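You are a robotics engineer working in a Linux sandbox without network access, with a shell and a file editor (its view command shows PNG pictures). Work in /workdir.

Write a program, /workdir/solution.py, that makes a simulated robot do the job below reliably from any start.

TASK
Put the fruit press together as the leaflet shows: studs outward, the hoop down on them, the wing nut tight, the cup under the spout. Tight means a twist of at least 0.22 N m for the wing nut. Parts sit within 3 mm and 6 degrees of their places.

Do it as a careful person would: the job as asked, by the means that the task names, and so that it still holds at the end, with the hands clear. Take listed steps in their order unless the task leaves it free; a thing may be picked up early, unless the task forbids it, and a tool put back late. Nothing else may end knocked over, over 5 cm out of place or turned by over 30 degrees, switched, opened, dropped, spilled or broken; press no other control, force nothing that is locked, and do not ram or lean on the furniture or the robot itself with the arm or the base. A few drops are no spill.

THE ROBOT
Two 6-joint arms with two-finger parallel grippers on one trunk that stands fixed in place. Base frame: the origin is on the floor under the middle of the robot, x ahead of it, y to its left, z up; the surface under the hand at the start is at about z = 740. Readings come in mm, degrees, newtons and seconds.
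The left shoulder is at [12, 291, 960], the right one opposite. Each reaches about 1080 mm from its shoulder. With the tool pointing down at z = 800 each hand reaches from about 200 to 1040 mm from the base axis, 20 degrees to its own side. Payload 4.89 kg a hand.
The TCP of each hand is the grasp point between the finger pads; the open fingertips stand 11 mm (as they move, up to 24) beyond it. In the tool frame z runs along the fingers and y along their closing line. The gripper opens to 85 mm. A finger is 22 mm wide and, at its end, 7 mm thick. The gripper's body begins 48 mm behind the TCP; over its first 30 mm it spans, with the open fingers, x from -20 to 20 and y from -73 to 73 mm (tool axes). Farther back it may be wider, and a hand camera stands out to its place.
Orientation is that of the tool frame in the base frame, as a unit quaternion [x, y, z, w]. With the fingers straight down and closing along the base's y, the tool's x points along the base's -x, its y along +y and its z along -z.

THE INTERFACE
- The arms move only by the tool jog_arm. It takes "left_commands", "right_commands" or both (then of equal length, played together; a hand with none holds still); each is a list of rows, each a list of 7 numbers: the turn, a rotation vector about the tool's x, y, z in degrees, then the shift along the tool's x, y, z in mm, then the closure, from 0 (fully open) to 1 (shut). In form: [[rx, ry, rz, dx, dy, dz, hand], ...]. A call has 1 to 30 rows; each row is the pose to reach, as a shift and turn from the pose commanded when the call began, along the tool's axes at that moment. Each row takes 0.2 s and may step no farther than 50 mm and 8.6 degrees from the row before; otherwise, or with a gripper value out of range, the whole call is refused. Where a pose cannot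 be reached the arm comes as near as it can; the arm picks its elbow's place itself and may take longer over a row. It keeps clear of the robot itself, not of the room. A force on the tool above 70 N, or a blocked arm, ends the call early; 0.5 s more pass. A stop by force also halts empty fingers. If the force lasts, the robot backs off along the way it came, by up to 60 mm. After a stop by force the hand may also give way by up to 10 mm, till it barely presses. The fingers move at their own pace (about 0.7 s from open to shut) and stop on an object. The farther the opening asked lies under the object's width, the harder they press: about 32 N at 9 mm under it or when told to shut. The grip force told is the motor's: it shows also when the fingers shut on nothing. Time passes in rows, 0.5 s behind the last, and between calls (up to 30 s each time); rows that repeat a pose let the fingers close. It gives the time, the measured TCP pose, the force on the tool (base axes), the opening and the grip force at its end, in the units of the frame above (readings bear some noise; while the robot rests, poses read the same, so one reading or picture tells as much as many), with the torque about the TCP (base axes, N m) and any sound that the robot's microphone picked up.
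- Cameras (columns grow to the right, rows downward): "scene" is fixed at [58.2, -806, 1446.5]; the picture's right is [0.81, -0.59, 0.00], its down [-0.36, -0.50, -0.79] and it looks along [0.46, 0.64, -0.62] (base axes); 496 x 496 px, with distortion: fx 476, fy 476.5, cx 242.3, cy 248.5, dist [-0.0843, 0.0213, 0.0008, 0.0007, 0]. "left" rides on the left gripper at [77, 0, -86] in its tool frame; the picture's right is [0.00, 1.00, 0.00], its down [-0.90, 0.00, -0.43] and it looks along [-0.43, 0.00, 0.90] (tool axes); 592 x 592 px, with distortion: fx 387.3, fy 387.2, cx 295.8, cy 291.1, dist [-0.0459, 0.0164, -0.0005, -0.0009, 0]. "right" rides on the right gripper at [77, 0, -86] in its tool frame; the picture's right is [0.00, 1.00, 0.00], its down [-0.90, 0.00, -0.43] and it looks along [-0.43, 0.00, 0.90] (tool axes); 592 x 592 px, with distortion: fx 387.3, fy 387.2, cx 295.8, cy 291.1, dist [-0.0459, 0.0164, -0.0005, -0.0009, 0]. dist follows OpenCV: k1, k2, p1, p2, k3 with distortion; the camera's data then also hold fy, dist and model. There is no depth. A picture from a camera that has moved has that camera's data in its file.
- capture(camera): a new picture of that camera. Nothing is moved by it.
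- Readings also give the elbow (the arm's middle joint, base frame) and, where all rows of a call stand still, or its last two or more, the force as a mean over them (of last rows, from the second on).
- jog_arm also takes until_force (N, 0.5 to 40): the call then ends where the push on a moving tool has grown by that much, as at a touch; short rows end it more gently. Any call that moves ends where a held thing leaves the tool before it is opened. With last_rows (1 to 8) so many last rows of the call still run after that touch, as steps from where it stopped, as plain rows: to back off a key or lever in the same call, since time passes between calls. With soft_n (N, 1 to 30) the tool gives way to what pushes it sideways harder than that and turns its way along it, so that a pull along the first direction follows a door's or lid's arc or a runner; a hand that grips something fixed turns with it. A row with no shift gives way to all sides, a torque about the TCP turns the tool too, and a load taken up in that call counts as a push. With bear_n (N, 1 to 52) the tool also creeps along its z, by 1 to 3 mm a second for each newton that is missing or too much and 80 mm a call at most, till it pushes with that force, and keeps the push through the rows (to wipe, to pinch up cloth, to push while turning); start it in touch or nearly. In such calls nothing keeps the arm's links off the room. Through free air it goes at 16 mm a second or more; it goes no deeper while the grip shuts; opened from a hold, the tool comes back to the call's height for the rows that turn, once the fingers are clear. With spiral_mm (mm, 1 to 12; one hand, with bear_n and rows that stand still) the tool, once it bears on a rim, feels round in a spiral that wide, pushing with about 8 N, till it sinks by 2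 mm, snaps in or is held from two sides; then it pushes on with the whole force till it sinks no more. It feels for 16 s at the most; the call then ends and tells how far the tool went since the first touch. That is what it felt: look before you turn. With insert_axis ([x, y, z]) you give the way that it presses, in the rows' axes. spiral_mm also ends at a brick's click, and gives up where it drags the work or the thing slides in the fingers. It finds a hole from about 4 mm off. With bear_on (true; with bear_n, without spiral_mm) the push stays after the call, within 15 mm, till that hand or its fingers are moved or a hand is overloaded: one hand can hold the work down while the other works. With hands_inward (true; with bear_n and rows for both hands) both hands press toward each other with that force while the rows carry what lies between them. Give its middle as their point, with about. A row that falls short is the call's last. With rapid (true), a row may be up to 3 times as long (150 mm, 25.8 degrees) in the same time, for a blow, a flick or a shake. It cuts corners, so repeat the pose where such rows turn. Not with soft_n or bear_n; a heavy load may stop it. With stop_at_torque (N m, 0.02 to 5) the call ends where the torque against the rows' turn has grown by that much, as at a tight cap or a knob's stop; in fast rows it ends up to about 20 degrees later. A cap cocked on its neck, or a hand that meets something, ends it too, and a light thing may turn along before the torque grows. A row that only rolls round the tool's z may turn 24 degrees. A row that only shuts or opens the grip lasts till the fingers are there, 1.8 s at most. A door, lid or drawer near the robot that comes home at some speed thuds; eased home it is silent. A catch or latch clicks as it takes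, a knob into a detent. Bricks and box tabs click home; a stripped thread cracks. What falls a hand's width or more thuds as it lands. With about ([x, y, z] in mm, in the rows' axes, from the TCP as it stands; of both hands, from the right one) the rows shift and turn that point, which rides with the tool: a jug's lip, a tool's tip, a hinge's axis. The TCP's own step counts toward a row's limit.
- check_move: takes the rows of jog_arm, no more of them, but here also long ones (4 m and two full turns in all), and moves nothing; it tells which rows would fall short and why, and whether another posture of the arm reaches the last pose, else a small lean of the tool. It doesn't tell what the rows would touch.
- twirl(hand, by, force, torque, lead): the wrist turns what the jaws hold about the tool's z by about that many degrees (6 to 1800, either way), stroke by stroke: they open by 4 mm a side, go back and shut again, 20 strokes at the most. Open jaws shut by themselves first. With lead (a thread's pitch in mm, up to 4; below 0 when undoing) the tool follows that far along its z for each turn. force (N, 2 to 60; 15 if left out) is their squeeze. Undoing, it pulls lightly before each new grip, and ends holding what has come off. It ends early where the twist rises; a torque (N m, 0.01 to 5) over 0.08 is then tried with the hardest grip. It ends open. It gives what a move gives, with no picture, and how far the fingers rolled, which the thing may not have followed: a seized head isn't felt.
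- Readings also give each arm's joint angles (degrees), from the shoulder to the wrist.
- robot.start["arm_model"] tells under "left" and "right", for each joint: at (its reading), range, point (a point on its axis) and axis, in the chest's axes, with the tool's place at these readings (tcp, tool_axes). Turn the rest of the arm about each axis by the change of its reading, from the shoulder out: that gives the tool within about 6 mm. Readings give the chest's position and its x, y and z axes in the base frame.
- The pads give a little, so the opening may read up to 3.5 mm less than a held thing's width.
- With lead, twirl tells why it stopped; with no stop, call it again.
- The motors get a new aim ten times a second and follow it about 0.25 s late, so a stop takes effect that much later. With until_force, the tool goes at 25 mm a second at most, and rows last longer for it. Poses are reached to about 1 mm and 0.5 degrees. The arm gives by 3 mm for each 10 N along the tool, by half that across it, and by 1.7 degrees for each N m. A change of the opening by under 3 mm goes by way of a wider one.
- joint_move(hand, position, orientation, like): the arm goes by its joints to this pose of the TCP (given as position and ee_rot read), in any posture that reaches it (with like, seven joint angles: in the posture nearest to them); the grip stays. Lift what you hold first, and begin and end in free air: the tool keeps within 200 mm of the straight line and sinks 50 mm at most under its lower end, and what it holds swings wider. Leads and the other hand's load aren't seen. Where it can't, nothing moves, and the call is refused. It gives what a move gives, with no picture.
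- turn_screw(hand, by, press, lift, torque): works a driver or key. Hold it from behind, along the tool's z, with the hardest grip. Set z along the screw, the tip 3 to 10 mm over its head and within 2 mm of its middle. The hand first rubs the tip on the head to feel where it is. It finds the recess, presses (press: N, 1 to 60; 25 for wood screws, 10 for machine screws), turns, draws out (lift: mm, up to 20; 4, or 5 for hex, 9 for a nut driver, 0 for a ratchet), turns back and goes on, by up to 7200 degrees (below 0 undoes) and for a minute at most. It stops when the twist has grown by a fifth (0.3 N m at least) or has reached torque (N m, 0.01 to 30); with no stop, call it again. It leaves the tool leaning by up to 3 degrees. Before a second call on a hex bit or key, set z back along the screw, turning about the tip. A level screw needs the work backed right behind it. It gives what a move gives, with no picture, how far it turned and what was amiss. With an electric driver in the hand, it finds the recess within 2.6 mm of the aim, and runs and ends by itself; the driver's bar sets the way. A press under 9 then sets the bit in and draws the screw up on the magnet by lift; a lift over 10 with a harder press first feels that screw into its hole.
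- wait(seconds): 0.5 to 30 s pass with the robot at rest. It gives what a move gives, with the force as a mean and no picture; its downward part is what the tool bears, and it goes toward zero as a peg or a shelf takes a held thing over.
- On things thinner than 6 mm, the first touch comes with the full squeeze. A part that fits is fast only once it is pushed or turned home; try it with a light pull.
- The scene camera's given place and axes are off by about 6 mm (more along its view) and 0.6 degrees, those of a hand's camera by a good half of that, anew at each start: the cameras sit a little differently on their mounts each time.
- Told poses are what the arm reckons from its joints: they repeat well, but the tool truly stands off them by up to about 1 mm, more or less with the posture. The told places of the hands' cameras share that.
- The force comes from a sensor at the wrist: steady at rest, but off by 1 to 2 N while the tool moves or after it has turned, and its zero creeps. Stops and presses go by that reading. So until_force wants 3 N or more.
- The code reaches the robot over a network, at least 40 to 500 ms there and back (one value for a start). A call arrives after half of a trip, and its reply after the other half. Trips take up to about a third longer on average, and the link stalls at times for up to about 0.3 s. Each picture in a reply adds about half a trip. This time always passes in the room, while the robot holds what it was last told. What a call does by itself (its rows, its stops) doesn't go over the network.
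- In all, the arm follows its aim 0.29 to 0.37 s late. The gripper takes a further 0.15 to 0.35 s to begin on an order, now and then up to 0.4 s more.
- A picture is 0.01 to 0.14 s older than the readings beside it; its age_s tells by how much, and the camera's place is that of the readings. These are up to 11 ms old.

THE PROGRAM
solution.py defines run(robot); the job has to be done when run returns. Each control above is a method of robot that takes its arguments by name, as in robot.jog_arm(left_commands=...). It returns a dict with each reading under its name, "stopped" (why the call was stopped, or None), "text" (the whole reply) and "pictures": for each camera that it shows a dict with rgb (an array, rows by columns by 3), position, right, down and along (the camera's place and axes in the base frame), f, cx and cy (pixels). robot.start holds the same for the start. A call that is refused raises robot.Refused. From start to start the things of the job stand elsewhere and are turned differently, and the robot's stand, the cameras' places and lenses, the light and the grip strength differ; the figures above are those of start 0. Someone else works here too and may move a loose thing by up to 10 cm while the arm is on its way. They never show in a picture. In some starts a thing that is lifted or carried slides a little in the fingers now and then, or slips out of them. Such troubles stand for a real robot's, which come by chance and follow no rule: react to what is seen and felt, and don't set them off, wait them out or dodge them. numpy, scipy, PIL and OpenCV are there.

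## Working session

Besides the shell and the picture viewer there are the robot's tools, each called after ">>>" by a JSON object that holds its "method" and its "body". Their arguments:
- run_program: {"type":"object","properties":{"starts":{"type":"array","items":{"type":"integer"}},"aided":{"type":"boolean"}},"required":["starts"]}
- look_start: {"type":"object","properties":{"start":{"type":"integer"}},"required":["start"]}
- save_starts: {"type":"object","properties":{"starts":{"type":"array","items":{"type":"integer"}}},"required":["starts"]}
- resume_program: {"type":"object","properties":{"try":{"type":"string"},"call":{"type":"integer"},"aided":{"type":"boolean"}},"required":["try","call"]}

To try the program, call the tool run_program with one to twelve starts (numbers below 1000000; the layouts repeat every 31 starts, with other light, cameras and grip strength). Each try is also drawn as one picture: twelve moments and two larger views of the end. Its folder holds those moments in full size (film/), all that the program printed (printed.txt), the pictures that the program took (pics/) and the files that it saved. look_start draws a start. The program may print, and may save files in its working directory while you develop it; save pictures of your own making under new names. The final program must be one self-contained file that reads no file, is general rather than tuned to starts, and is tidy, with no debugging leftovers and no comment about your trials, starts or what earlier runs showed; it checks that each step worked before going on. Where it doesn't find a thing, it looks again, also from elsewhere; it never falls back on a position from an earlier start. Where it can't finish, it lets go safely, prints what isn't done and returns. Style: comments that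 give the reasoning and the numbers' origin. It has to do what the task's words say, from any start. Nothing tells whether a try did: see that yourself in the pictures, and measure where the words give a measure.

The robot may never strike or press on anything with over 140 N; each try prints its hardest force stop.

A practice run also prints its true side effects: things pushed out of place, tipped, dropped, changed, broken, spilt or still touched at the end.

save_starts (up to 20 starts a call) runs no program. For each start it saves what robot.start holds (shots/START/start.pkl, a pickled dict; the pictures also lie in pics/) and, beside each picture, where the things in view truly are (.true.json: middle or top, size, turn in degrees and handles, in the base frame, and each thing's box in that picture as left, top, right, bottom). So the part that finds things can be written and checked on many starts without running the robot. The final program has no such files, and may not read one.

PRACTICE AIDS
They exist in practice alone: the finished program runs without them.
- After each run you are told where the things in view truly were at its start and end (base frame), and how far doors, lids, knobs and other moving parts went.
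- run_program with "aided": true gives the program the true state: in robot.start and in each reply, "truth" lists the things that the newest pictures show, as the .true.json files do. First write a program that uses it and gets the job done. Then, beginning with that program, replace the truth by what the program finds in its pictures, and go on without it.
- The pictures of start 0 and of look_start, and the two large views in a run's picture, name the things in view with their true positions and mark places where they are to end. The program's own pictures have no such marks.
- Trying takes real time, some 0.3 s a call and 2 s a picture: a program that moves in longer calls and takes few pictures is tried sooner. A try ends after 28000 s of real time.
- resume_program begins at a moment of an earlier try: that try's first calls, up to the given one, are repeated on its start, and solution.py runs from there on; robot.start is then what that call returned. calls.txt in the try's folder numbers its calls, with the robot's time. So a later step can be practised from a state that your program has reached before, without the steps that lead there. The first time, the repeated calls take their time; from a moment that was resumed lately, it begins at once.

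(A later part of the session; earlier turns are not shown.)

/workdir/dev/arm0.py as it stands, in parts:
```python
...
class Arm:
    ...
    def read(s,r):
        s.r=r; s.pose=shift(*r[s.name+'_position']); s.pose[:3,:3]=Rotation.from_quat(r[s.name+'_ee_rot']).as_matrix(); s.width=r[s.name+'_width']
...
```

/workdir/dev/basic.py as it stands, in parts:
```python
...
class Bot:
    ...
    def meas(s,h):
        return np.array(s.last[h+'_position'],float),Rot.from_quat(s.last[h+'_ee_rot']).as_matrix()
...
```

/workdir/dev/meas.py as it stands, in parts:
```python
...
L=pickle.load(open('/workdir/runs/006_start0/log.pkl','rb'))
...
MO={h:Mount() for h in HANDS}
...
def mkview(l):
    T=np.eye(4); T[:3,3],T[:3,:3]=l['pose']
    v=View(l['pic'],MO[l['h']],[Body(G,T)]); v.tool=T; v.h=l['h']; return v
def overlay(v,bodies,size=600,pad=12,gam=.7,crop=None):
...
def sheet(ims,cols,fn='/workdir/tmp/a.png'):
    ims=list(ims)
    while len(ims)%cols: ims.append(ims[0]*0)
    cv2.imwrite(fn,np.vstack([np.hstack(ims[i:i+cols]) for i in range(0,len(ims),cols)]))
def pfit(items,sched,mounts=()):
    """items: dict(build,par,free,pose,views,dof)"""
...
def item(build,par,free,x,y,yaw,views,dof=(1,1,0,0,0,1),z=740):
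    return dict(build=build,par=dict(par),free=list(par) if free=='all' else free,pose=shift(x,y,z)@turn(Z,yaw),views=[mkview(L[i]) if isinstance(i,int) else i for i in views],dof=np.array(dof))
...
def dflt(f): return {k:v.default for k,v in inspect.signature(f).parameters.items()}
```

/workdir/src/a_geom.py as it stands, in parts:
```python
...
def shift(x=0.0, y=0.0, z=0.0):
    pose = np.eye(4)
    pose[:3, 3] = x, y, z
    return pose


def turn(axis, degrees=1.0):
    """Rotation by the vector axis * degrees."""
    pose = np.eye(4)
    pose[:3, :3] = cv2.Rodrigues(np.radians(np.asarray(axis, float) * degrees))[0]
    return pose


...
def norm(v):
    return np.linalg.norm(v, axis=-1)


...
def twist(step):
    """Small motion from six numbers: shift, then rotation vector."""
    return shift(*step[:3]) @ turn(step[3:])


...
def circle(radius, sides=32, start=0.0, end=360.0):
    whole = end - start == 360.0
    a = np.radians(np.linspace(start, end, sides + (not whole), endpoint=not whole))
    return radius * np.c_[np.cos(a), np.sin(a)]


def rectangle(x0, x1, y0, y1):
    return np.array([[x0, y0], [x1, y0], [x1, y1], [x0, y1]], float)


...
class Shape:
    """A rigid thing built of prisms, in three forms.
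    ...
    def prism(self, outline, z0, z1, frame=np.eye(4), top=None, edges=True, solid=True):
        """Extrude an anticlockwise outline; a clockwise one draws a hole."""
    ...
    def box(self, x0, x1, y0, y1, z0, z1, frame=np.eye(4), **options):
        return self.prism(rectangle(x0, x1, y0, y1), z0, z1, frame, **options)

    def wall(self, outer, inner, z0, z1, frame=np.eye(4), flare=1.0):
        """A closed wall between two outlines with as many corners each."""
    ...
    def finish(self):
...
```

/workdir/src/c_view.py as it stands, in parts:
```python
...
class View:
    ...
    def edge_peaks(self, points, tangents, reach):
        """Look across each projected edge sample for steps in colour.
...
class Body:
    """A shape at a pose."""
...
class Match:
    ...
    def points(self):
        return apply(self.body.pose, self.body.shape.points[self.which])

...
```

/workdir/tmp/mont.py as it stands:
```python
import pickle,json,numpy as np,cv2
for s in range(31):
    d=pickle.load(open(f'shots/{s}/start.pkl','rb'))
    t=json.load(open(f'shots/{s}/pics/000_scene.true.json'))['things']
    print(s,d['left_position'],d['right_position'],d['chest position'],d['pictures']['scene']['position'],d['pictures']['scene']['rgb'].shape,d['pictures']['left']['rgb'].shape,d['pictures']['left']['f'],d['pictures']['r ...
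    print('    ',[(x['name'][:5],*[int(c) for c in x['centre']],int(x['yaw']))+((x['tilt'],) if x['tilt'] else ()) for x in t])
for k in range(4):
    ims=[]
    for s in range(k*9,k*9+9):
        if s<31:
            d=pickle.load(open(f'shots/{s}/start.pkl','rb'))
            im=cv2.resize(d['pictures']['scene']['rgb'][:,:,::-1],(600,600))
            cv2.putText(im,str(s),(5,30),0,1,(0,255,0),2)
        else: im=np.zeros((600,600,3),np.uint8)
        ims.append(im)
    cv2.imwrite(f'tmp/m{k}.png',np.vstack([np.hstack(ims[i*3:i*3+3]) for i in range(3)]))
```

```bash
cd /workdir && cat src/c_view.py && cat dev/arm0.py && cat dev/e4.py
```

```text
# --------------------------------------------------------------------------
# Pictures, and fitting shapes to them
# --------------------------------------------------------------------------

class Mount:
    """How a camera truly sits, as a correction of its told pose."""

    def __init__(self):
        self.pose = np.eye(4)


class View:
    """One picture with its camera's data and what the hand hides in it."""

    def __init__(self, picture, mount, hand_bodies=()):
        self.rgb = np.asarray(picture["rgb"])
        self.image = cv2.GaussianBlur(self.rgb.astype(np.float32), (0, 0), 0.7)
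        self.size = self.rgb.shape[1::-1]
        self.focal = np.array([picture["f"], picture.get("fy", picture["f"])])
        self.middle = np.array([picture["cx"], picture["cy"]])
        self.lens = np.array(picture.get("dist", np.zeros(5)), float)
        self.told = shift(*picture["position"])
        axes = np.array([picture[k] for k in ("right", "down", "along")], float).T
        self.told[:3, :3] = Rotation.from_matrix(axes).as_matrix()
        self.mount = mount
        self.hand_bodies = list(hand_bodies)

    @property
    def pose(self):
        return self.told @ self.mount.pose

    @property
    def eye(self):
        return self.pose[:3, 3]

    def project(self, points, border=3):
        """Pixels of base-frame points, and whether they are in the picture."""
        local = apply(inverse(self.pose), points)
        depth = np.maximum(local[..., 2], 1.0)
        x, y = local[..., 0] / depth, local[..., 1] / depth
        k1, k2, p1, p2, k3 = self.lens
        r2 = np.minimum(x * x + y * y, 2.0)
        gain = 1 + r2 * (k1 + r2 * (k2 + r2 * k3))
        u = (x * gain + 2 * p1 * x * y + p2 * (r2 + 2 * x * x)) * self.focal[0] + self.middle[0]
        v = (y * gain + 2 * p2 * x * y + p1 * (r2 + 2 * y * y)) * self.focal[1] + self.middle[1]
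        inside = ((depth > 20) & (u > border) & (v > border)
                  & (u < self.size[0] - 1 - border) & (v < self.size[1] - 1 - border))
        return np.stack([u, v], -1), inside

    def unhidden(self, points, bodies, grow=0.6):
        """Which points are hidden neither by the hand nor by the bodies."""
        free = np.ones(len(points), bool)
        if len(points) == 0:
            return free
        eye = self.eye
        rays = unit(points - eye)
        for body, margin in [(b, 1.5) for b in self.hand_bodies] + [(b, grow) for b in bodies]:
            to_body = body.centre - eye
            if np.min(to_body @ to_body - (rays @ to_body) ** 2) < (body.shape.radius + 3) ** 2:
                back = inverse(body.pose)
                free[free] = ~body.shape.hides(apply(back, eye), apply(back, points[free]), margin)
        return free

    def edges_in_sight(self, body, others):
        """Indices of the body's edge samples that this picture shows."""
        shape = body.shape
        eye = apply(inverse(body.pose), self.eye)
        which = np.flatnonzero(shape.facing(eye)[0])
        which = which[self.project(apply(body.pose, shape.points[which]), 5)[1]]
        which = which[~shape.hides(eye, shape.points[which], -0.15)]
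        return which[self.unhidden(apply(body.pose, shape.points[which]), others)]

    def edge_peaks(self, points, tangents, reach):
        """Look across each projected edge sample for steps in colour.

        Gives the samples' pixels, their normals in the picture, and offset
        (pixels) and strength (0 to 1) of the three strongest steps of each.
        """
        pixels = self.project(points)[0]
        along = unit(self.project(points + 0.5 * tangents)[0] - pixels)
        across = along[:, ::-1] * [1, -1]
        steps = np.arange(-reach - 1, reach + 1.01, 0.5)
        line = pixels[:, None] + steps[:, None] * across[:, None]
        strips = [cv2.remap(self.image, (line + k * along[:, None]).astype(np.float32), None,
                            cv2.INTER_CUBIC, borderMode=cv2.BORDER_REPLICATE) for k in (-1.5, 0, 1.5)]
        profile = sum(strips) / 3
        slope = norm(profile[:, 2:] - profile[:, :-2])
        # A step that runs some other way changes along the edge as well.
        skew = norm(strips[2] - strips[0])[:, 2:-2] / 3
        before, here, after = slope[:, :-2], slope[:, 1:-1], slope[:, 2:]
        contrast = np.maximum(here - 1.5 * skew, 0) / (norm(profile[:, 2:-2]) + 40)
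        strength = np.where((here > before) & (here >= after), contrast ** 2 / (contrast ** 2 + 0.025 ** 2), 0)
        offset = steps[2:-2] + 0.25 * (before - after) / np.minimum(before - 2 * here + after, -1e-6)
        best = np.argsort(-strength, 1)[:, :3]
        strength = np.take_along_axis(strength, best, 1)
        return pixels, across, np.where(strength > 0, np.take_along_axis(offset, best, 1), 0), strength


class Body:
    """A shape at a pose."""

    def __init__(self, shape, pose):
        self.shape, self.pose = shape, pose

    @property
    def centre(self):
        return apply(self.pose, self.shape.centre)


class Match:
    """A body's edge samples in one picture, with the steps found near them."""

    def __init__(self, view, body, others, reach):
        self.view, self.body = view, body
        self.which = view.edges_in_sight(body, others)
        if len(self.which):
            tangents = body.shape.tangents[self.which] @ body.pose[:3, :3].T
            self.pixels, self.across, self.offsets, self.strengths = view.edge_peaks(self.points(), tangents, reach)

    def points(self):
        return apply(self.body.pose, self.body.shape.points[self.which])

    def residuals(self, width):
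        """Pixels from each sample to its likeliest step, and that step's weight."""
        moved = np.sum((self.view.project(self.points())[0] - self.pixels) * self.across, 1)
        left = self.offsets - moved[:, None]
        weights = self.strengths * np.exp(-0.5 * (left / width) ** 2)
        best = weights.argmax(1)[:, None]
        return np.take_along_axis(left, best, 1)[:, 0], np.take_along_axis(weights, best, 1)[:, 0]

    def slopes(self, frame):
        """Pixels by which the samples move for a small twist of `frame`."""
        camera, points = self.view.pose, self.points()
        local = apply(inverse(camera), points)
        pull = self.across * self.view.focal / local[:, 2:]
        pull = np.c_[pull, -np.sum(pull * local[:, :2], 1) / local[:, 2]] @ camera[:3, :3].T @ frame[:3, :3]
        return np.c_[pull, np.radians(np.cross(apply(inverse(frame), points), pull))]
import time,pickle
DOWN=turn(Y,180)
UPPER_ARM,FOREARM,WRIST_LINK,TOOL_LENGTH,WRIST_OFFSET=425.,392.2,100.,242.,134.
class Arm:
    def __init__(s,robot,name):
        s.robot,s.name=robot,name; s.side=1 if name=='left' else -1
        s.base=np.array([60,420*s.side,960.]); s.read(robot.start); s.aim=s.pose; s.closure=0.
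    def read(s,r):
        s.r=r; s.pose=shift(*r[s.name+'_position']); s.pose[:3,:3]=Rotation.from_quat(r[s.name+'_ee_rot']).as_matrix(); s.width=r[s.name+'_width']
    def posture(s,pose):
        w=pose[:3,3]-TOOL_LENGTH*pose[:3,2]-s.base
        out=np.sqrt(max(w[0]**2+w[1]**2-WRIST_OFFSET**2,1.))
        pan=heading(w)+s.side*np.degrees(np.arctan2(WRIST_OFFSET,out))
        pitch,lean,roll=Rotation.from_matrix((turn(Z,-pan)@pose@DOWN)[:3,:3]).as_euler('YXZ',degrees=True)
        p=np.radians(pitch)
        return np.array([pan,out-WRIST_LINK*np.cos(p),w[2]+WRIST_LINK*np.sin(p),pitch,lean,roll])
    def tool(s,q):
        return shift(*s.base)@turn(Z,q[0])@shift(q[1],-s.side*WRIST_OFFSET,q[2])@turn(Y,q[3])@shift(WRIST_LINK)@turn(X,q[4])@turn(Z,q[5])@DOWN@shift(z=TOOL_LENGTH)
    def rows(s,poses):
        return [[float(x) for x in (*rotvec(d),*d[:3,3],s.closure)] for d in (inverse(s.aim)@p for p in poses)]
    def jog(s,poses,v=False,**kw):
        s.read(s.robot.jog_arm(**{s.name+'_commands':s.rows(poses)},**kw)); s.aim=poses[-1]
        d,a=gap(s.aim,s.pose)
        if v: print(s.name,s.aim[:3,3].round(1),(s.pose[:3,3]-s.aim[:3,3]).round(2),rotvec(s.pose@inverse(s.aim)).round(2),s.r[s.name+'_wrist_force'],s.width,s.r['clock'])
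        if s.r['stopped'] or d>3 or a>2:
            print('OFF',d,a,s.r['text'].split('chest axes')[1][60:]); s.aim=s.pose
            if 'until_force' not in kw: raise Trouble('off')
    def go(s,pose,v=False,hold=1):
        a,b=s.posture(s.aim),s.posture(pose)
        for n in range(1,200):
            ps=[s.tool(a+(b-a)*k/n) for k in range(n+1)]
            if all(g[0]<48 and g[1]<8.3 for g in map(gap,ps,ps[1:])): break
        ps=ps[1:]+[pose]*hold
        for i in range(0,len(ps),20): s.jog(ps[i:i+20],v)
    def check(s,pose):
        a,b=s.posture(s.aim),s.posture(pose)
        return s.robot.check_move(**{s.name+'_commands':s.rows([s.tool(a+(b-a)*k/3) for k in (1,2,3)])})['text']
def viewpose(t,dist,yaw,pitch):
    return shift(*t)@turn(Z,yaw)@turn(Y,-pitch)@shift(z=dist)@turn(Y,15)@DOWN@shift(-77,0,86)
def look_at(a,t,dist,yaw,pitch):
    c=[]
    for dy in range(-120,121,10):
        for p in range(5,66,5):
            for dd in (1,.85):
                T=viewpose(t,dist*dd,yaw+dy,p); q=a.posture(T)
                if 175<np.hypot(q[1],q[2])<805 and abs(q[5])<165:
                    c.append((angle((turn(Z,yaw)@turn(Y,-pitch))[:3,2],(turn(Z,yaw+dy)@turn(Y,-p))[:3,2])+.15*abs(dy)+(1-dd)*40,len(c),T))
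    return min(c)[2]
def run(robot):
    L,R=Arm(robot,'left'),Arm(robot,'right'); t0=time.time(); log=[]; truth={}
    def note(r):
        for t in r.get('truth',[]): truth[(t['name'],tuple(t['centre']))]=dict(t,at=len(log))
    note(robot.start)
    p=[t for t in robot.start['truth'] if t['name']=='press base'][0]; S=np.array(p['centre'][:2]+[0])+[0,38,0]
    def shot(tag,a,t,*k):
        a.go(look_at(a,S+t,*k))
        r=robot.capture(camera=a.name); log.append(dict(tag=tag,h=a.name,pic=r['pictures'][a.name],pose=(a.pose[:3,3],a.pose[:3,:3]),w=a.width)); note(r)
    park=lambda a:a.go(shift(430,S[1]+a.side*470,1100)@DOWN)
    park(R)
    for a in (L,R):
        s=a.side
        for k in ((330,-90*s,30),(330,0,12),(330,70*s,35)): shot('press',a,[0,-10,815],*k)
        V=[([-190,40,770],430,-40,22),([-150,260,770],450,-100,28),([70,260,770],450,-25,20),([50,460,770],450,25,20),([-140,400,770],450,90,28),([-170,470,770],450,0,15),([-170,230,770],450,15,15)] if s>0 else \
          [([-190,-140,760],430,-20,15),([70,-300,760],450,25,18),([60,-500,760],450,-25,18),([-100,-380,760],460,-80,25),([-170,-460,760],450,10,15)]
        for k in V: shot('survey',a,*k)
        park(a)
    pickle.dump(dict(log=log,truth=list(truth.values()),start=robot.start),open('log.pkl','wb'))
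    print('REAL',t0,time.time()-t0)
```

```bash
cd /workdir && cat dev/meas.py && cat dev/mont.py
```

```text
import sys,pickle
exec(open('/workdir/src/a_geom.py').read()); exec(open('/workdir/src/c_view.py').read())
L=pickle.load(open('/workdir/runs/006_start0/log.pkl','rb'))
import os
MO={h:Mount() for h in HANDS}
if os.path.exists('/workdir/tmp/mo.pkl'):
    for h,p in pickle.load(open('/workdir/tmp/mo.pkl','rb')).items(): MO[h].pose=p
def grip(w):
    s=Shape(8)
    for f in (np.eye(4),turn(Z,180)):
        s.box(-12,12,w/2-1,w/2+14,-30,12,f); s.box(-20,20,w/2-8,80,-90,-14,f)
    s.box(-30,30,-60,60,-150,-46)
    return s.finish()
G=grip(85)
def mkview(l):
    T=np.eye(4); T[:3,3],T[:3,:3]=l['pose']
    v=View(l['pic'],MO[l['h']],[Body(G,T)]); v.tool=T; v.h=l['h']; return v
def overlay(v,bodies,size=600,pad=12,gam=.7,crop=None):
    px=np.vstack([v.project(apply(b.pose,b.shape.points[v.edges_in_sight(b,[o for o in bodies if o is not b])]))[0] for b in bodies])
    if crop is None:
        c=(px.min(0)+px.max(0))/2; s=np.ptp(px,axis=0).max()/2+pad
    else: c=v.project(np.array(crop[:3],float))[0]; s=crop[3]
    k=size/(2*s); M=np.array([[-k,0,size/2+k*c[0]],[0,-k,size/2+k*c[1]]])
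    im=cv2.warpAffine((255*(v.rgb[:,:,::-1]/255.)**gam).astype(np.uint8),M,(size,size),flags=cv2.INTER_CUBIC)
    for p in px@M[:,:2].T+M[:,2]: cv2.circle(im,(int(p[0]*16),int(p[1]*16)),14,(0,255,0),-1,cv2.LINE_AA,4)
    return im
def sheet(ims,cols,fn='/workdir/tmp/a.png'):
    ims=list(ims)
    while len(ims)%cols: ims.append(ims[0]*0)
    cv2.imwrite(fn,np.vstack([np.hstack(ims[i:i+cols]) for i in range(0,len(ims),cols)]))
def pfit(items,sched,mounts=()):
    """items: dict(build,par,free,pose,views,dof)"""
    for it in items: it['body']=Body(it['build'](**it['par']),it['pose'])
    for reach in sched:
        ms=[[m for m in (Match(v,it['body'],[],reach) for v in it['views']) if len(m.which)] for it in items]
        for width in (reach/2,reach/3,reach/4):
            n=6*len(mounts)+sum(6+len(it['free']) for it in items); H=np.zeros((n,n)); g=np.zeros(n); o=6*len(mounts); D=np.ones(n)*.3
            for it,mm in zip(items,ms):
                b=it['body']; dP=[]
                for k in it['free']:
                    for e in (.01,-.01):
                        q=it['build'](**{**it['par'],k:it['par'][k]+e}).points
                        if q.shape==b.shape.points.shape: dP.append((q-b.shape.points)/e); break
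                D[o:o+6]=np.where(it['dof'],.3,1e9); it['st']=[]
                for m in mm:
                    r,w=m.residuals(width); J=np.zeros((len(r),n)); S=m.slopes(b.pose); J[:,o:o+6]=S
                    for i,d in enumerate(dP): J[:,o+6+i]=np.sum(S[:,:3]*d[m.which],1)
                    for i,mo in enumerate(mounts):
                        if m.view.mount is mo: J[:,6*i:6*i+6]=-m.slopes(m.view.pose)
                    H+=J.T@(J*w[:,None]); g+=J.T@(w*r); it['st'].append((round(float(m.residuals(1)[1].mean()),2),round(float(np.sqrt((w*r*r).sum()/w.sum())),2)))
                it['o']=o; o+=6+len(it['free'])
            x=np.linalg.solve(H+np.diag(D),g)
            for i,mo in enumerate(mounts): mo.pose=mo.pose@twist(x[6*i:6*i+6])
            for it in items:
                o=it['o']; it['pose']=it['body'].pose=it['body'].pose@twist(x[o:o+6])
                for i,k in enumerate(it['free']): it['par'][k]+=x[o+6+i]
                if it['free']:
                    s=it['build'](**it['par']); it['ch']=s.points.shape!=it['body'].shape.points.shape; it['body'].shape=s
            if any(it.get('ch') for it in items): break
    for it in items: print(it['build'].__name__,untwist(it['pose']).round(2),{k:round(float(v),2) for k,v in it['par'].items()},it['st'])
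    for mo in mounts: print('mount',untwist(mo.pose).round(2))
def item(build,par,free,x,y,yaw,views,dof=(1,1,0,0,0,1),z=740):
    return dict(build=build,par=dict(par),free=list(par) if free=='all' else free,pose=shift(x,y,z)@turn(Z,yaw),views=[mkview(L[i]) if isinstance(i,int) else i for i in views],dof=np.array(dof))
def tri(obs):
    A=np.zeros((3,3));b=np.zeros(3);rs=[]
    for v,px in obs:
        K=np.array([[v.focal[0],0,v.middle[0]],[0,v.focal[1],v.middle[1]],[0,0,1]])
        d=unit(v.pose[:3,:3]@np.r_[cv2.undistortPoints(np.array([[px]],float),K,v.lens)[0,0],1]); P=np.eye(3)-np.outer(d,d); A+=P;b+=P@v.eye; rs.append((P,v.eye))
    x=np.linalg.solve(A,b); return x,[round(float(norm(P@(x-e))),1) for P,e in rs]
def plain(w=24,l=108,h=34): return Shape().box(-w/2,w/2,-l/2,l/2,0,h).finish()
def stave(w=32,t=8,h=98,sz=58,sr=3,sl=8):
    return Shape(2).box(-w/2,w/2,-t/2,t/2,0,h).prism(circle(sr,16),0,sl,shift(0,t/2,sz)@turn(X,-90)).finish()
def notched(w=24,l=108,h=34,a=14.5,b=41,d=26):
    o=np.array([[-l/2,0],[l/2,0],[l/2,h],[b,h],[b,d],[a,d],[a,h],[-a,h],[-a,d],[-b,d],[-b,h],[-l/2,h]])
    s=Shape(3).prism(o,-w/2,w/2,turn(Z,90)@turn(X,90),solid=False).box(-w/2,w/2,-l/2,l/2,0,d,edges=False)
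    for y0,y1 in((-l/2,-b),(-a,a),(b,l/2)): s.box(-w/2,w/2,y0,y1,0,h,edges=False)
    return s.finish()
def board(R=69,c=7,t=12,h=28,h2=28,a=15,b=42,e=52,y0=27,y1=43,y2=27,y3=41):
    s0=np.degrees(np.arcsin(c/R))
    s=Shape(3).prism(circle(R,32,s0,180-s0),0,t).box(-a,a,y0,y1,t,h).box(b,e,y2,y3,t,h2).box(-e,-b,y2,y3,t,h2)
    return s.finish()
def hoop(ro=91,ri=87,h=16): return Shape(6).wall(circle(ro,64),circle(ri,64),0,h).finish()
def plate(R=38,t=6,r=15,h=18,ri=6.5): return Shape(4).prism(circle(R,48),0,t).wall(circle(r,32),circle(ri,32),t,h).finish()
def cup(ro=22,ri=20,h=34,fl=1.1): return Shape(4).wall(circle(ro,32),circle(ri,32),0,h,flare=fl).finish()
def press(fl=58,rim=72,ro=108,ri=104,rb=53,sr=79,sw=17.5,st=5.5,wt=2.5,sh=72,rl=64,rw=5,rh=66,pr=6,ph=170,x0=-116,x1=192,yw=116,bh=12,cx=150,co=28,ci=24,ch=15,sx=132,so=11,si=9,sph=66):
    s=Shape(6).wall(circle(ro,64),circle(ri,64),rb,rim).prism(circle(ri,32),rb,fl,edges=False)
    for k in range(10):
        s.wall(rectangle(-sw-wt,sw+wt,-st-wt,st+wt),rectangle(-sw,sw,-st,st),fl,sh,turn(Z,36*k)@shift(0,sr))
    s.box(-rl,rl,-rw,rw,fl,rh).prism(circle(pr,24),rh,ph).box(x0,x1,-yw,yw,0,bh).wall(circle(co,32),circle(ci,32),bh,ch,shift(cx))
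    s.box(ro,sx,si,so,rb,sph).box(ro,sx,-so,-si,rb,sph).box(ro,sx,-si,si,rb,fl,edges=False)
    return s.finish()
def rack(l=112,w=44,t=10,h=22,a=15,b=20,c=33,d=38,rl=110):
    s=Shape(6).box(-l,l,-w,w,0,t)
    for y0,y1 in((a,b),(c,d),(-b,-a),(-d,-c)): s.box(-rl,rl,y0,y1,t,h)
    return s.finish()
import inspect
def dflt(f): return {k:v.default for k,v in inspect.signature(f).parameters.items()}
import sys,cv2,numpy as np
# usage: mont.py out cols scale rot files...
out,cols,sc,rot=sys.argv[1],int(sys.argv[2]),float(sys.argv[3]),int(sys.argv[4])
ims=[]
for f in sys.argv[5:]:
    crop=None
    if ':' in f: f,c=f.split(':'); crop=[int(x) for x in c.split(',')]
    im=cv2.imread(f)
    if crop: im=im[crop[1]:crop[3],crop[0]:crop[2]]
    if rot: im=im[::-1,::-1]
    im=cv2.resize(im,None,fx=sc,fy=sc,interpolation=cv2.INTER_CUBIC if sc>1 else cv2.INTER_AREA)
    if ims and im.shape!=ims[0].shape: im=cv2.resize(im,ims[0].shape[1::-1],interpolation=cv2.INTER_CUBIC)
    cv2.putText(im,f.split('/')[-1][:-4],(3,14),0,0.5,(0,255,0),1)
    ims.append(im)
while len(ims)%cols: ims.append(ims[0]*0)
cv2.imwrite(out,np.vstack([np.hstack(ims[i:i+cols]) for i in range(0,len(ims),cols)]))
```

View /workdir/start0/pics/000_scene.png

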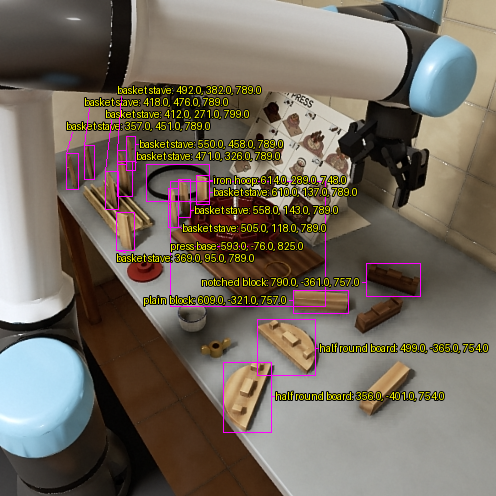

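```bash
cd /workdir && ls runs runs/006_start0 runs/006_start0/pics | head -120 && python3 - <<'E'
exec(open('dev/meas.py').read())
ims=[cv2.resize(L[i]['pic']['rgb'][::-1,::-1,::-1].copy(),None,fx=1,fy=1) for i in (1,3,63,64)]
sheet(ims,2)
E
```

```text
runs:
002_start1
004_start0
006_start0
007_start0
008_start28
008_start6
008_start7
008_start8
009_start0
009_start1
009_start10
009_start12
009_start13
009_start16
009_start19
009_start2
009_start24
009_start26
009_start27
009_start3

runs/006_start0:
calls.txt
film
film.png
log.pkl
pics
printed.txt
solution.py

runs/006_start0/pics:
000_left.json
000_left.png
000_right.json
000_right.png
000_scene.json
000_scene.png
005_left.json
005_left.png
007_left.json
007_left.png
010_left.json
010_left.png
012_left.json
012_left.png
015_left.json
015_left.png
017_left.json
017_left.png
019_left.json
019_left.png
022_left.json
022_left.png
024_left.json
024_left.png
027_left.json
027_left.png
031_left.json
031_left.png
033_left.json
033_left.png
036_left.json
036_left.png
038_left.json
038_left.png
042_left.json
042_left.png
045_left.json
045_left.png
047_left.json
047_left.png
049_left.json
049_left.png
052_left.json
052_left.png
054_left.json
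054_left.png
058_left.json
058_left.png
061_left.json
061_left.png
063_left.json
063_left.png
066_left.json
066_left.png
070_left.json
070_left.png
072_left.json
072_left.png
075_left.json
075_left.png
077_left.json
077_left.png
081_left.json
081_left.png
083_left.json
083_left.png
086_left.json
086_left.png
088_left.json
088_left.png
090_left.json
090_left.png
093_left.json
093_left.png
097_right.json
097_right.png
099_right.json
099_right.png
101_right.json
101_right.png
104_right.json
104_right.png
106_right.json
106_right.png
110_right.json
110_right.png
112_right.json
112_right.png
```

View /workdir/tmp/a.png

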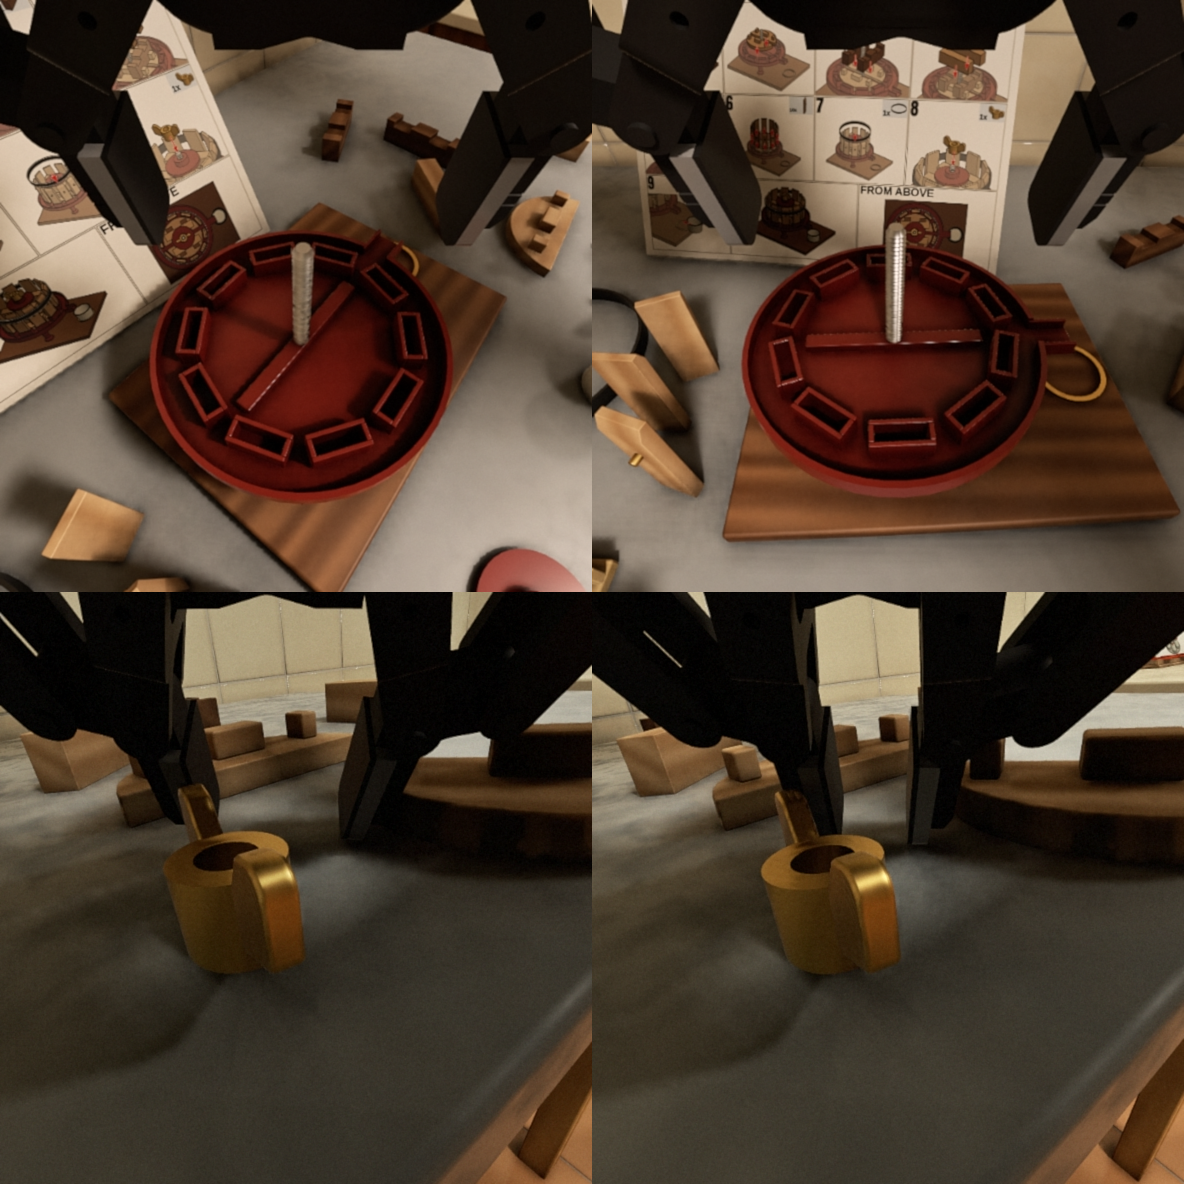

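```bash
cd /workdir && python3 - <<'E'
s=open('src/c_view.py').read()
s=s.replace('''    def edge_peaks(self, points, tangents, reach):''','''    def edge_peaks(self, points, tangents, reach, bright):''')
s=s.replace('''        offset = steps[2:-2] + 0.25''','''        rise = (profile[:, 3:-1] - profile[:, 1:-3]).sum(2)
        strength = strength * (rise * bright[:, None] >= 0)
        offset = steps[2:-2] + 0.25''')
s=s.replace('''view.edge_peaks(self.points(), tangents, reach)''','''view.edge_peaks(self.points(), tangents, reach, getattr(body.shape,'bright',0*body.shape.smooth)[self.which])''')
open('src/c_view.py','w').write(s)
E
cat > tmp/p1.py <<'E'
exec(open('/workdir/dev/meas.py').read())
def press2(fl=64,rim=76,ro=109,ri=105,rb=60,sr=78,sw=17,st=5.5,wt=2.5,sh=80,rl=65,rw=6,rh=72,pr=6,ph=170,x0=-116,x1=192,yw=116,bh=16,cx=152,co=30,ci=26,ch=19,sx=135,so=12.5,si=9.5,sph=73):
    s=Shape(5).wall(circle(ro,64),circle(ri,64),rb,rim).prism(circle(ri,32),rb,fl,edges=False)
    for k in range(10):
        s.wall(rectangle(-sw-wt,sw+wt,-st-wt,st+wt),rectangle(-sw,sw,-st,st),fl,sh,turn(Z,36*k)@shift(0,sr))
    s.box(-rl,rl,-rw,rw,fl,rh).prism(circle(pr,24),rh,ph).box(x0,x1,-yw,yw,0,bh).wall(circle(co,32),circle(ci,32),bh,ch,shift(cx))
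    s.box(ro,sx,si,so,rb,sph).box(ro,sx,-so,-si,rb,sph).box(ro,sx,-si,si,rb,fl,edges=False)
    s.finish()
    r=norm(s.points[:,:2])
    s.bright=1.*((s.side_a[:,2]>.9)&(s.points[:,2]>17)&(s.points[:,2]<100)&~((r>ro-1)&(r<ro+1)))
    return s
MO['left'].pose=twist(np.array([1.62,2.94,0.6,-0.03,0.1,-0.12]))
if __name__=='__main__':
    it=item(press2,dflt(press2),[],591,-38,-87.5,range(8))
    pfit([it],[8,5,3,3],[MO['left']])
    it['free']=list(it['par'])
    pfit([it],[3,3,3,3,2,2,2,2,2,2],[MO['left']])
    sheet([overlay(it['views'][i],[it['body']],size=700,crop=(591,-50,810,190)) for i in (1,5)],2)
E
time python3 tmp/p1.py; grep -h -A12 '"press base"' shots/0/pics/*scene.true.json | tr -d ' \n' | cut -c1-400
```

```text
press2 [591.01 -39.67 740.     0.     0.   -87.36] {'fl': 64.0, 'rim': 76.0, 'ro': 109.0, 'ri': 105.0, 'rb': 60.0, 'sr': 78.0, 'sw': 17.0, 'st': 5.5, 'wt': 2.5, 'sh': 80.0, 'rl': 65.0, 'rw': 6.0, 'rh': 72.0, 'pr': 6.0, 'ph': 170.0, 'x0': -116.0, 'x1': 192.0, 'yw': 116.0, 'bh': 16.0, 'cx': 152.0, 'co': 30.0, 'ci': 26.0, 'ch': 19.0, 'sx': 135.0, 'so': 12.5, 'si': 9.5, 'sph': 73.0} [(0.44, 0.6), (0.43, 0.6), (0.46, 0.63), (0.44, 0.62), (0.43, 0.56), (0.44, 0.68), (0.47, 0.64), (0.51, 0.57)]
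mount [1.76 3.16 3.4  0.07 0.09 0.02]
press2 [590.82 -39.87 740.     0.    -0.   -87.28] {'fl': 64.72, 'rim': 76.37, 'ro': 109.66, 'ri': 105.52, 'rb': 61.22, 'sr': 79.82, 'sw': 16.39, 'st': 5.42, 'wt': 3.07, 'sh': 82.15, 'rl': 65.41, 'rw': 5.92, 'rh': 71.97, 'pr': 6.05, 'ph': 166.8, 'x0': -117.34, 'x1': 189.14, 'yw': 115.27, 'bh': 14.97, 'cx': 152.57, 'co': 30.06, 'ci': 25.83, 'ch': 19.73, 'sx': 134.91, 'so': 12.96, 'si': 9.87, 'sph': 73.58} [(0.72, 0.32), (0.71, 0.28), (0.79, 0.27), (0.66, 0.34), (0.74, 0.29), (0.71, 0.33), (0.65, 0.33), (0.7, 0.33)]
mount [ 1.76  2.37  1.2  -0.18  0.09 -0.05]
{"time_s":0.0,"things":[{"name":"pressbase","centre":[593.0,-76.0,825.0],"size":[308.0,232.0,170.0],"yaw":-87.0,"tilt":0,"foot_top_z":[740.0,910.0],"box":[170,181,325,306]},{"name":"basketstave","centre":[357.0,451.0,789.0],"size":[32.0,16.0,98.0],"yaw":-99.0,"tilt":0,"foot_top_z":[740.0,838.0],"box":[66,153,78,189]},{"name":"basketstave","centre":[471.0,326.0,789.0],"size":[32.0,16.0,98.0],"yaw":
real	1m37.329s
user	1m39.082s
sys	0m2.636s
```

View /workdir/tmp/a.png

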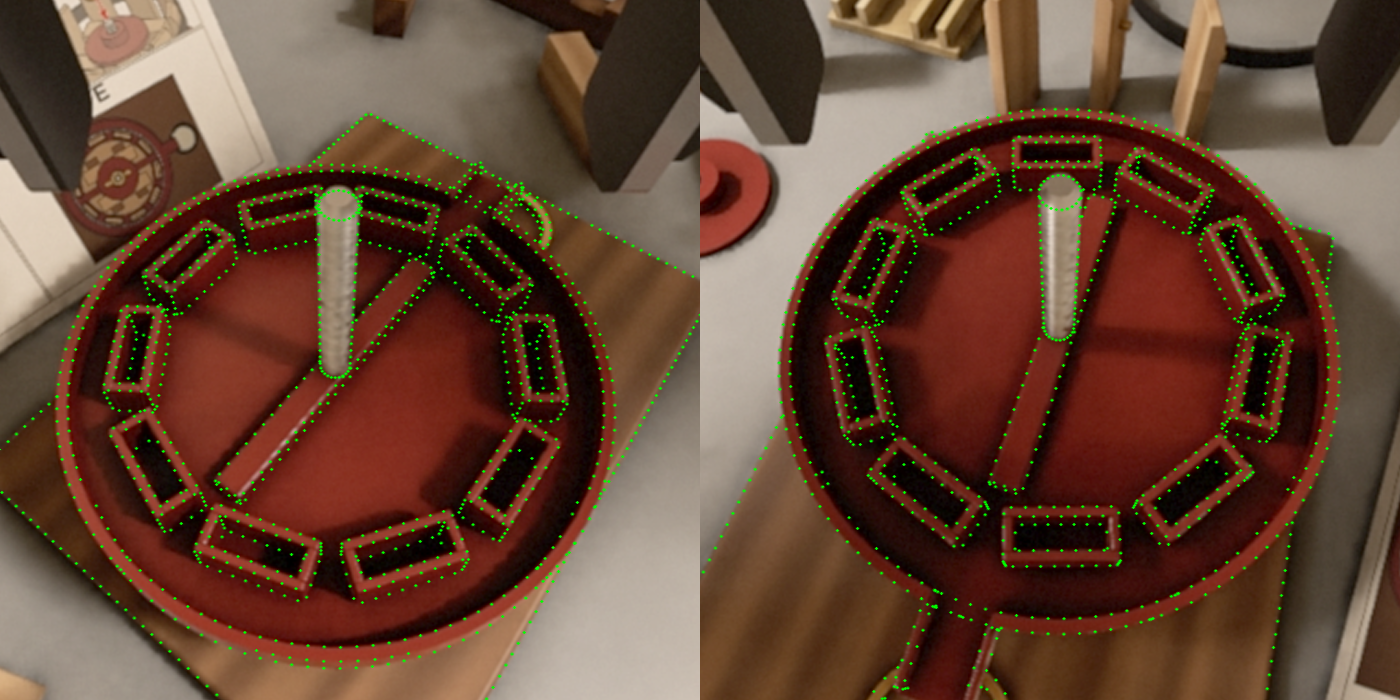

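```bash
cd /workdir
cat > tmp/p2.py <<'E'
exec(open('/workdir/dev/meas.py').read())
MO['left'].pose=twist(np.array([1.76,2.37,1.2,-0.18,0.09,-0.05]))
pickle.dump({h:m.pose for h,m in MO.items()},open('/workdir/tmp/mo.pkl','wb'))
def stave2(w=32,t=9,h=98,sz=63,sr=3,sl=7,bv=3.5,bh=4):
    o=np.array([[-t/2,0],[t/2,0],[t/2,h-bh],[t/2-bv,h],[-t/2,h]])
    return Shape(2).prism(o,-w/2,w/2,turn(Z,90)@turn(X,90)).prism(circle(sr,16),0,sl,shift(0,t/2,sz)@turn(X,-90)).finish()
its=[item(stave2,dflt(stave2),[],366.5,93.7,-63.3,range(12,18)),item(hoop,dict(ro=91,ri=88,h=16),[],614,289,0,range(18,22),dof=(1,1,0,0,0,0))]
pfit(its,[6,4])
for it in its: it['free']=list(it['par'])
pfit(its,[3,3,3,2,2,2,2])
ims=[overlay(v,[its[0]['body']],size=330) for v in its[0]['views'][:4]]
def nut(r=12.5,ri=6.3,h=21): return Shape(6).wall(circle(r,16),circle(ri,16),0,h).finish()
b=Body(nut(),shift(369,-297,740))
for i in (47,48,49,50,32,33,34,35):
    v=mkview(L[i])
    try: ims.append(overlay(v,[b],size=330,crop=(369,-297,755,55)))
    except Exception as e: print(i,e)
sheet(ims,4)
E
time python3 tmp/p2.py
```

```text
stave2 [366.57  93.67 740.     0.    -0.   -63.15] {'w': 32.0, 't': 9.0, 'h': 98.0, 'sz': 63.0, 'sr': 3.0, 'sl': 7.0, 'bv': 3.5, 'bh': 4.0} [(0.69, 0.48), (0.58, 0.48), (0.71, 0.57), (0.68, 0.52), (0.63, 0.68), (0.65, 0.63)]
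hoop [614.27 288.93 740.    -0.     0.    -0.  ] {'ro': 91.0, 'ri': 88.0, 'h': 16.0} [(0.73, 0.54), (0.67, 0.62), (0.67, 0.63), (0.58, 0.71)]
stave2 [366.65  93.76 740.    -0.    -0.   -63.28] {'w': 31.34, 't': 9.71, 'h': 98.02, 'sz': 63.29, 'sr': 2.92, 'sl': 6.42, 'bv': 4.02, 'bh': 8.11} [(0.77, 0.33), (0.65, 0.32), (0.83, 0.25), (0.81, 0.21), (0.67, 0.49), (0.76, 0.37)]
hoop [614.04 288.99 740.    -0.    -0.    -0.  ] {'ro': 90.43, 'ri': 87.49, 'h': 16.49} [(0.82, 0.25), (0.78, 0.26), (0.72, 0.32), (0.73, 0.34)]
real	0m4.629s
user	0m4.650s
sys	0m0.152s
```

View /workdir/tmp/a.png

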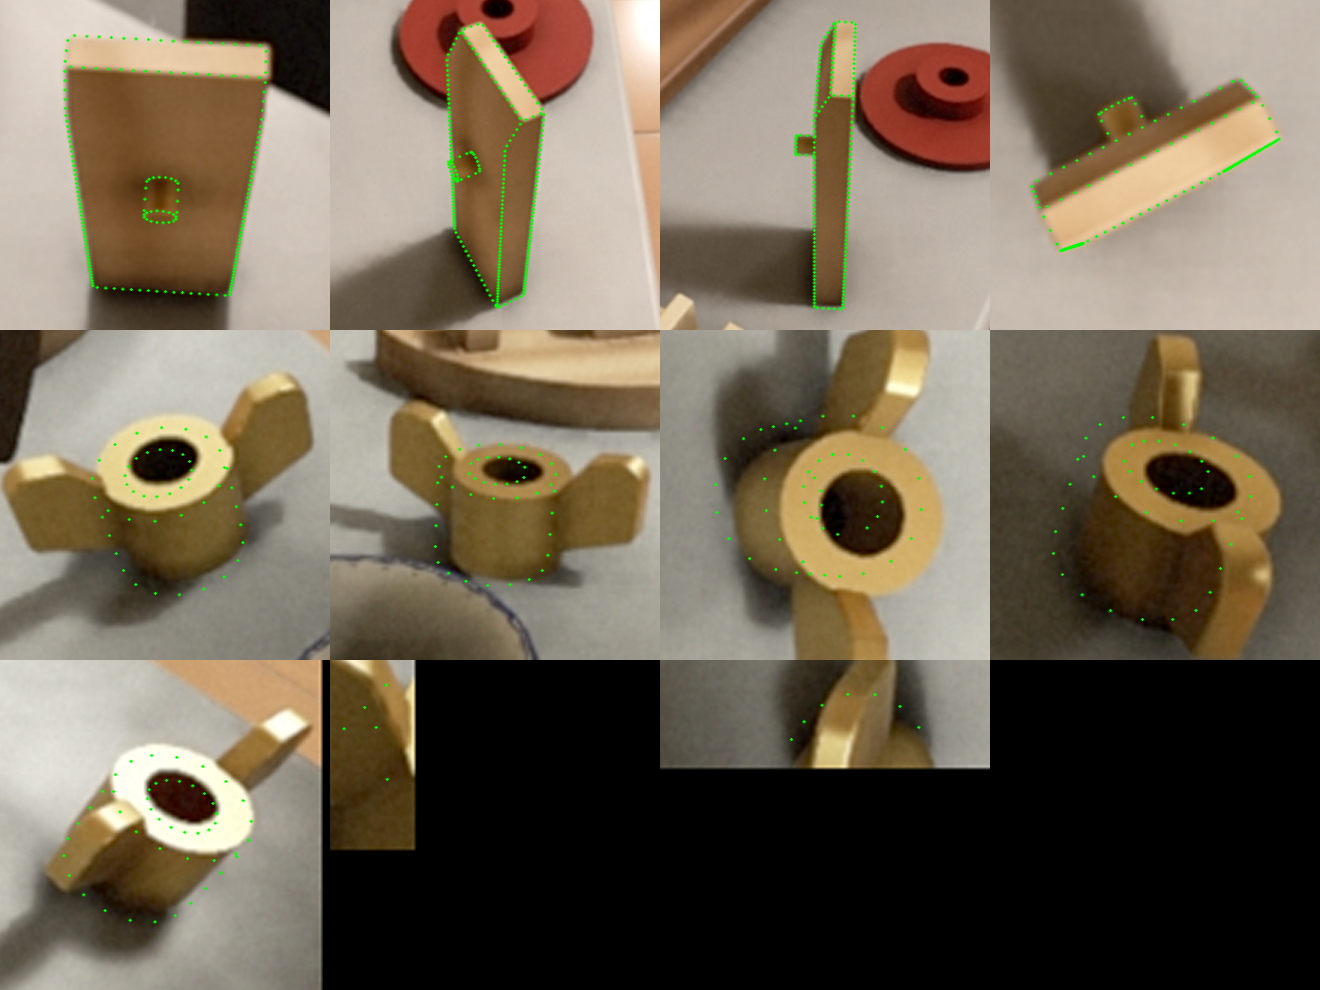

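```bash
cd /workdir && cat > tmp/p3.py <<'E'
exec(open('/workdir/dev/meas.py').read())
def nut(r=12.5,ri=6.3,h=21,t=6,z0=4,R=32,z1=14,z2=27,R2=29,z3=31,R3=22,z4=19):
    s=Shape(2).wall(circle(r,24),circle(ri,24),0,h)
    o=np.array([[11,z0],[R,z1],[R,z2],[R2,z3],[R3,z3],[11,z4]])
    for a in (0,180): s.prism(o,-t/2,t/2,turn(Z,a)@turn(X,90))
    return s.finish()
def cup2(ro=26.5,ri=24,h=34,rb=23): return Shape(4).wall(circle(rb,32),circle(ri*rb/ro,32),0,h,flare=ro/rb).finish()
it=item(nut,dflt(nut),[],372,-299,-15,[47,48,49,50,32,63])
pfit([it],[14,10,8,6,4])
it['free']=list(it['par'])
pfit([it],[8,6,5,4,3,3,3,2,2,2,2])
ims=[overlay(v,[it['body']],size=330) for v in it['views']]
sheet(ims,3)
E
time python3 tmp/p3.py; grep -h -B1 -A22 '"wing nut"\|cup"' shots/*/pics/*.true.json | tr -d ' \n' | grep -o '"name":"[a-z]*","centre":[^}]*foot' | grep -i "nut\|cup" | sed 's/"centre":[^]]*]//; s/"yaw.*//' | sort | uniq -c | sort -rn | head -5
```

```text
nut [ 366.3  -299.31  740.      0.      0.    -13.26] {'r': 12.5, 'ri': 6.3, 'h': 21.0, 't': 6.0, 'z0': 4.0, 'R': 32.0, 'z1': 14.0, 'z2': 27.0, 'R2': 29.0, 'z3': 31.0, 'R3': 22.0, 'z4': 19.0} [(0.5, 0.59), (0.49, 0.7), (0.36, 0.83), (0.46, 0.79), (0.29, 1.07), (0.26, 0.88)]
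nut [ 366.26 -299.33  740.     -0.      0.    -12.26] {'r': 12.31, 'ri': 6.39, 'h': 20.65, 't': 5.68, 'z0': 5.4, 'R': 28.7, 'z1': 13.01, 'z2': 26.92, 'R2': 27.12, 'z3': 30.78, 'R3': 21.01, 'z4': 20.67} [(0.67, 0.38), (0.66, 0.38), (0.51, 0.41), (0.51, 0.38), (0.31, 0.59), (0.26, 0.44)]
real	0m8.832s
user	0m8.908s
sys	0m0.120s
```

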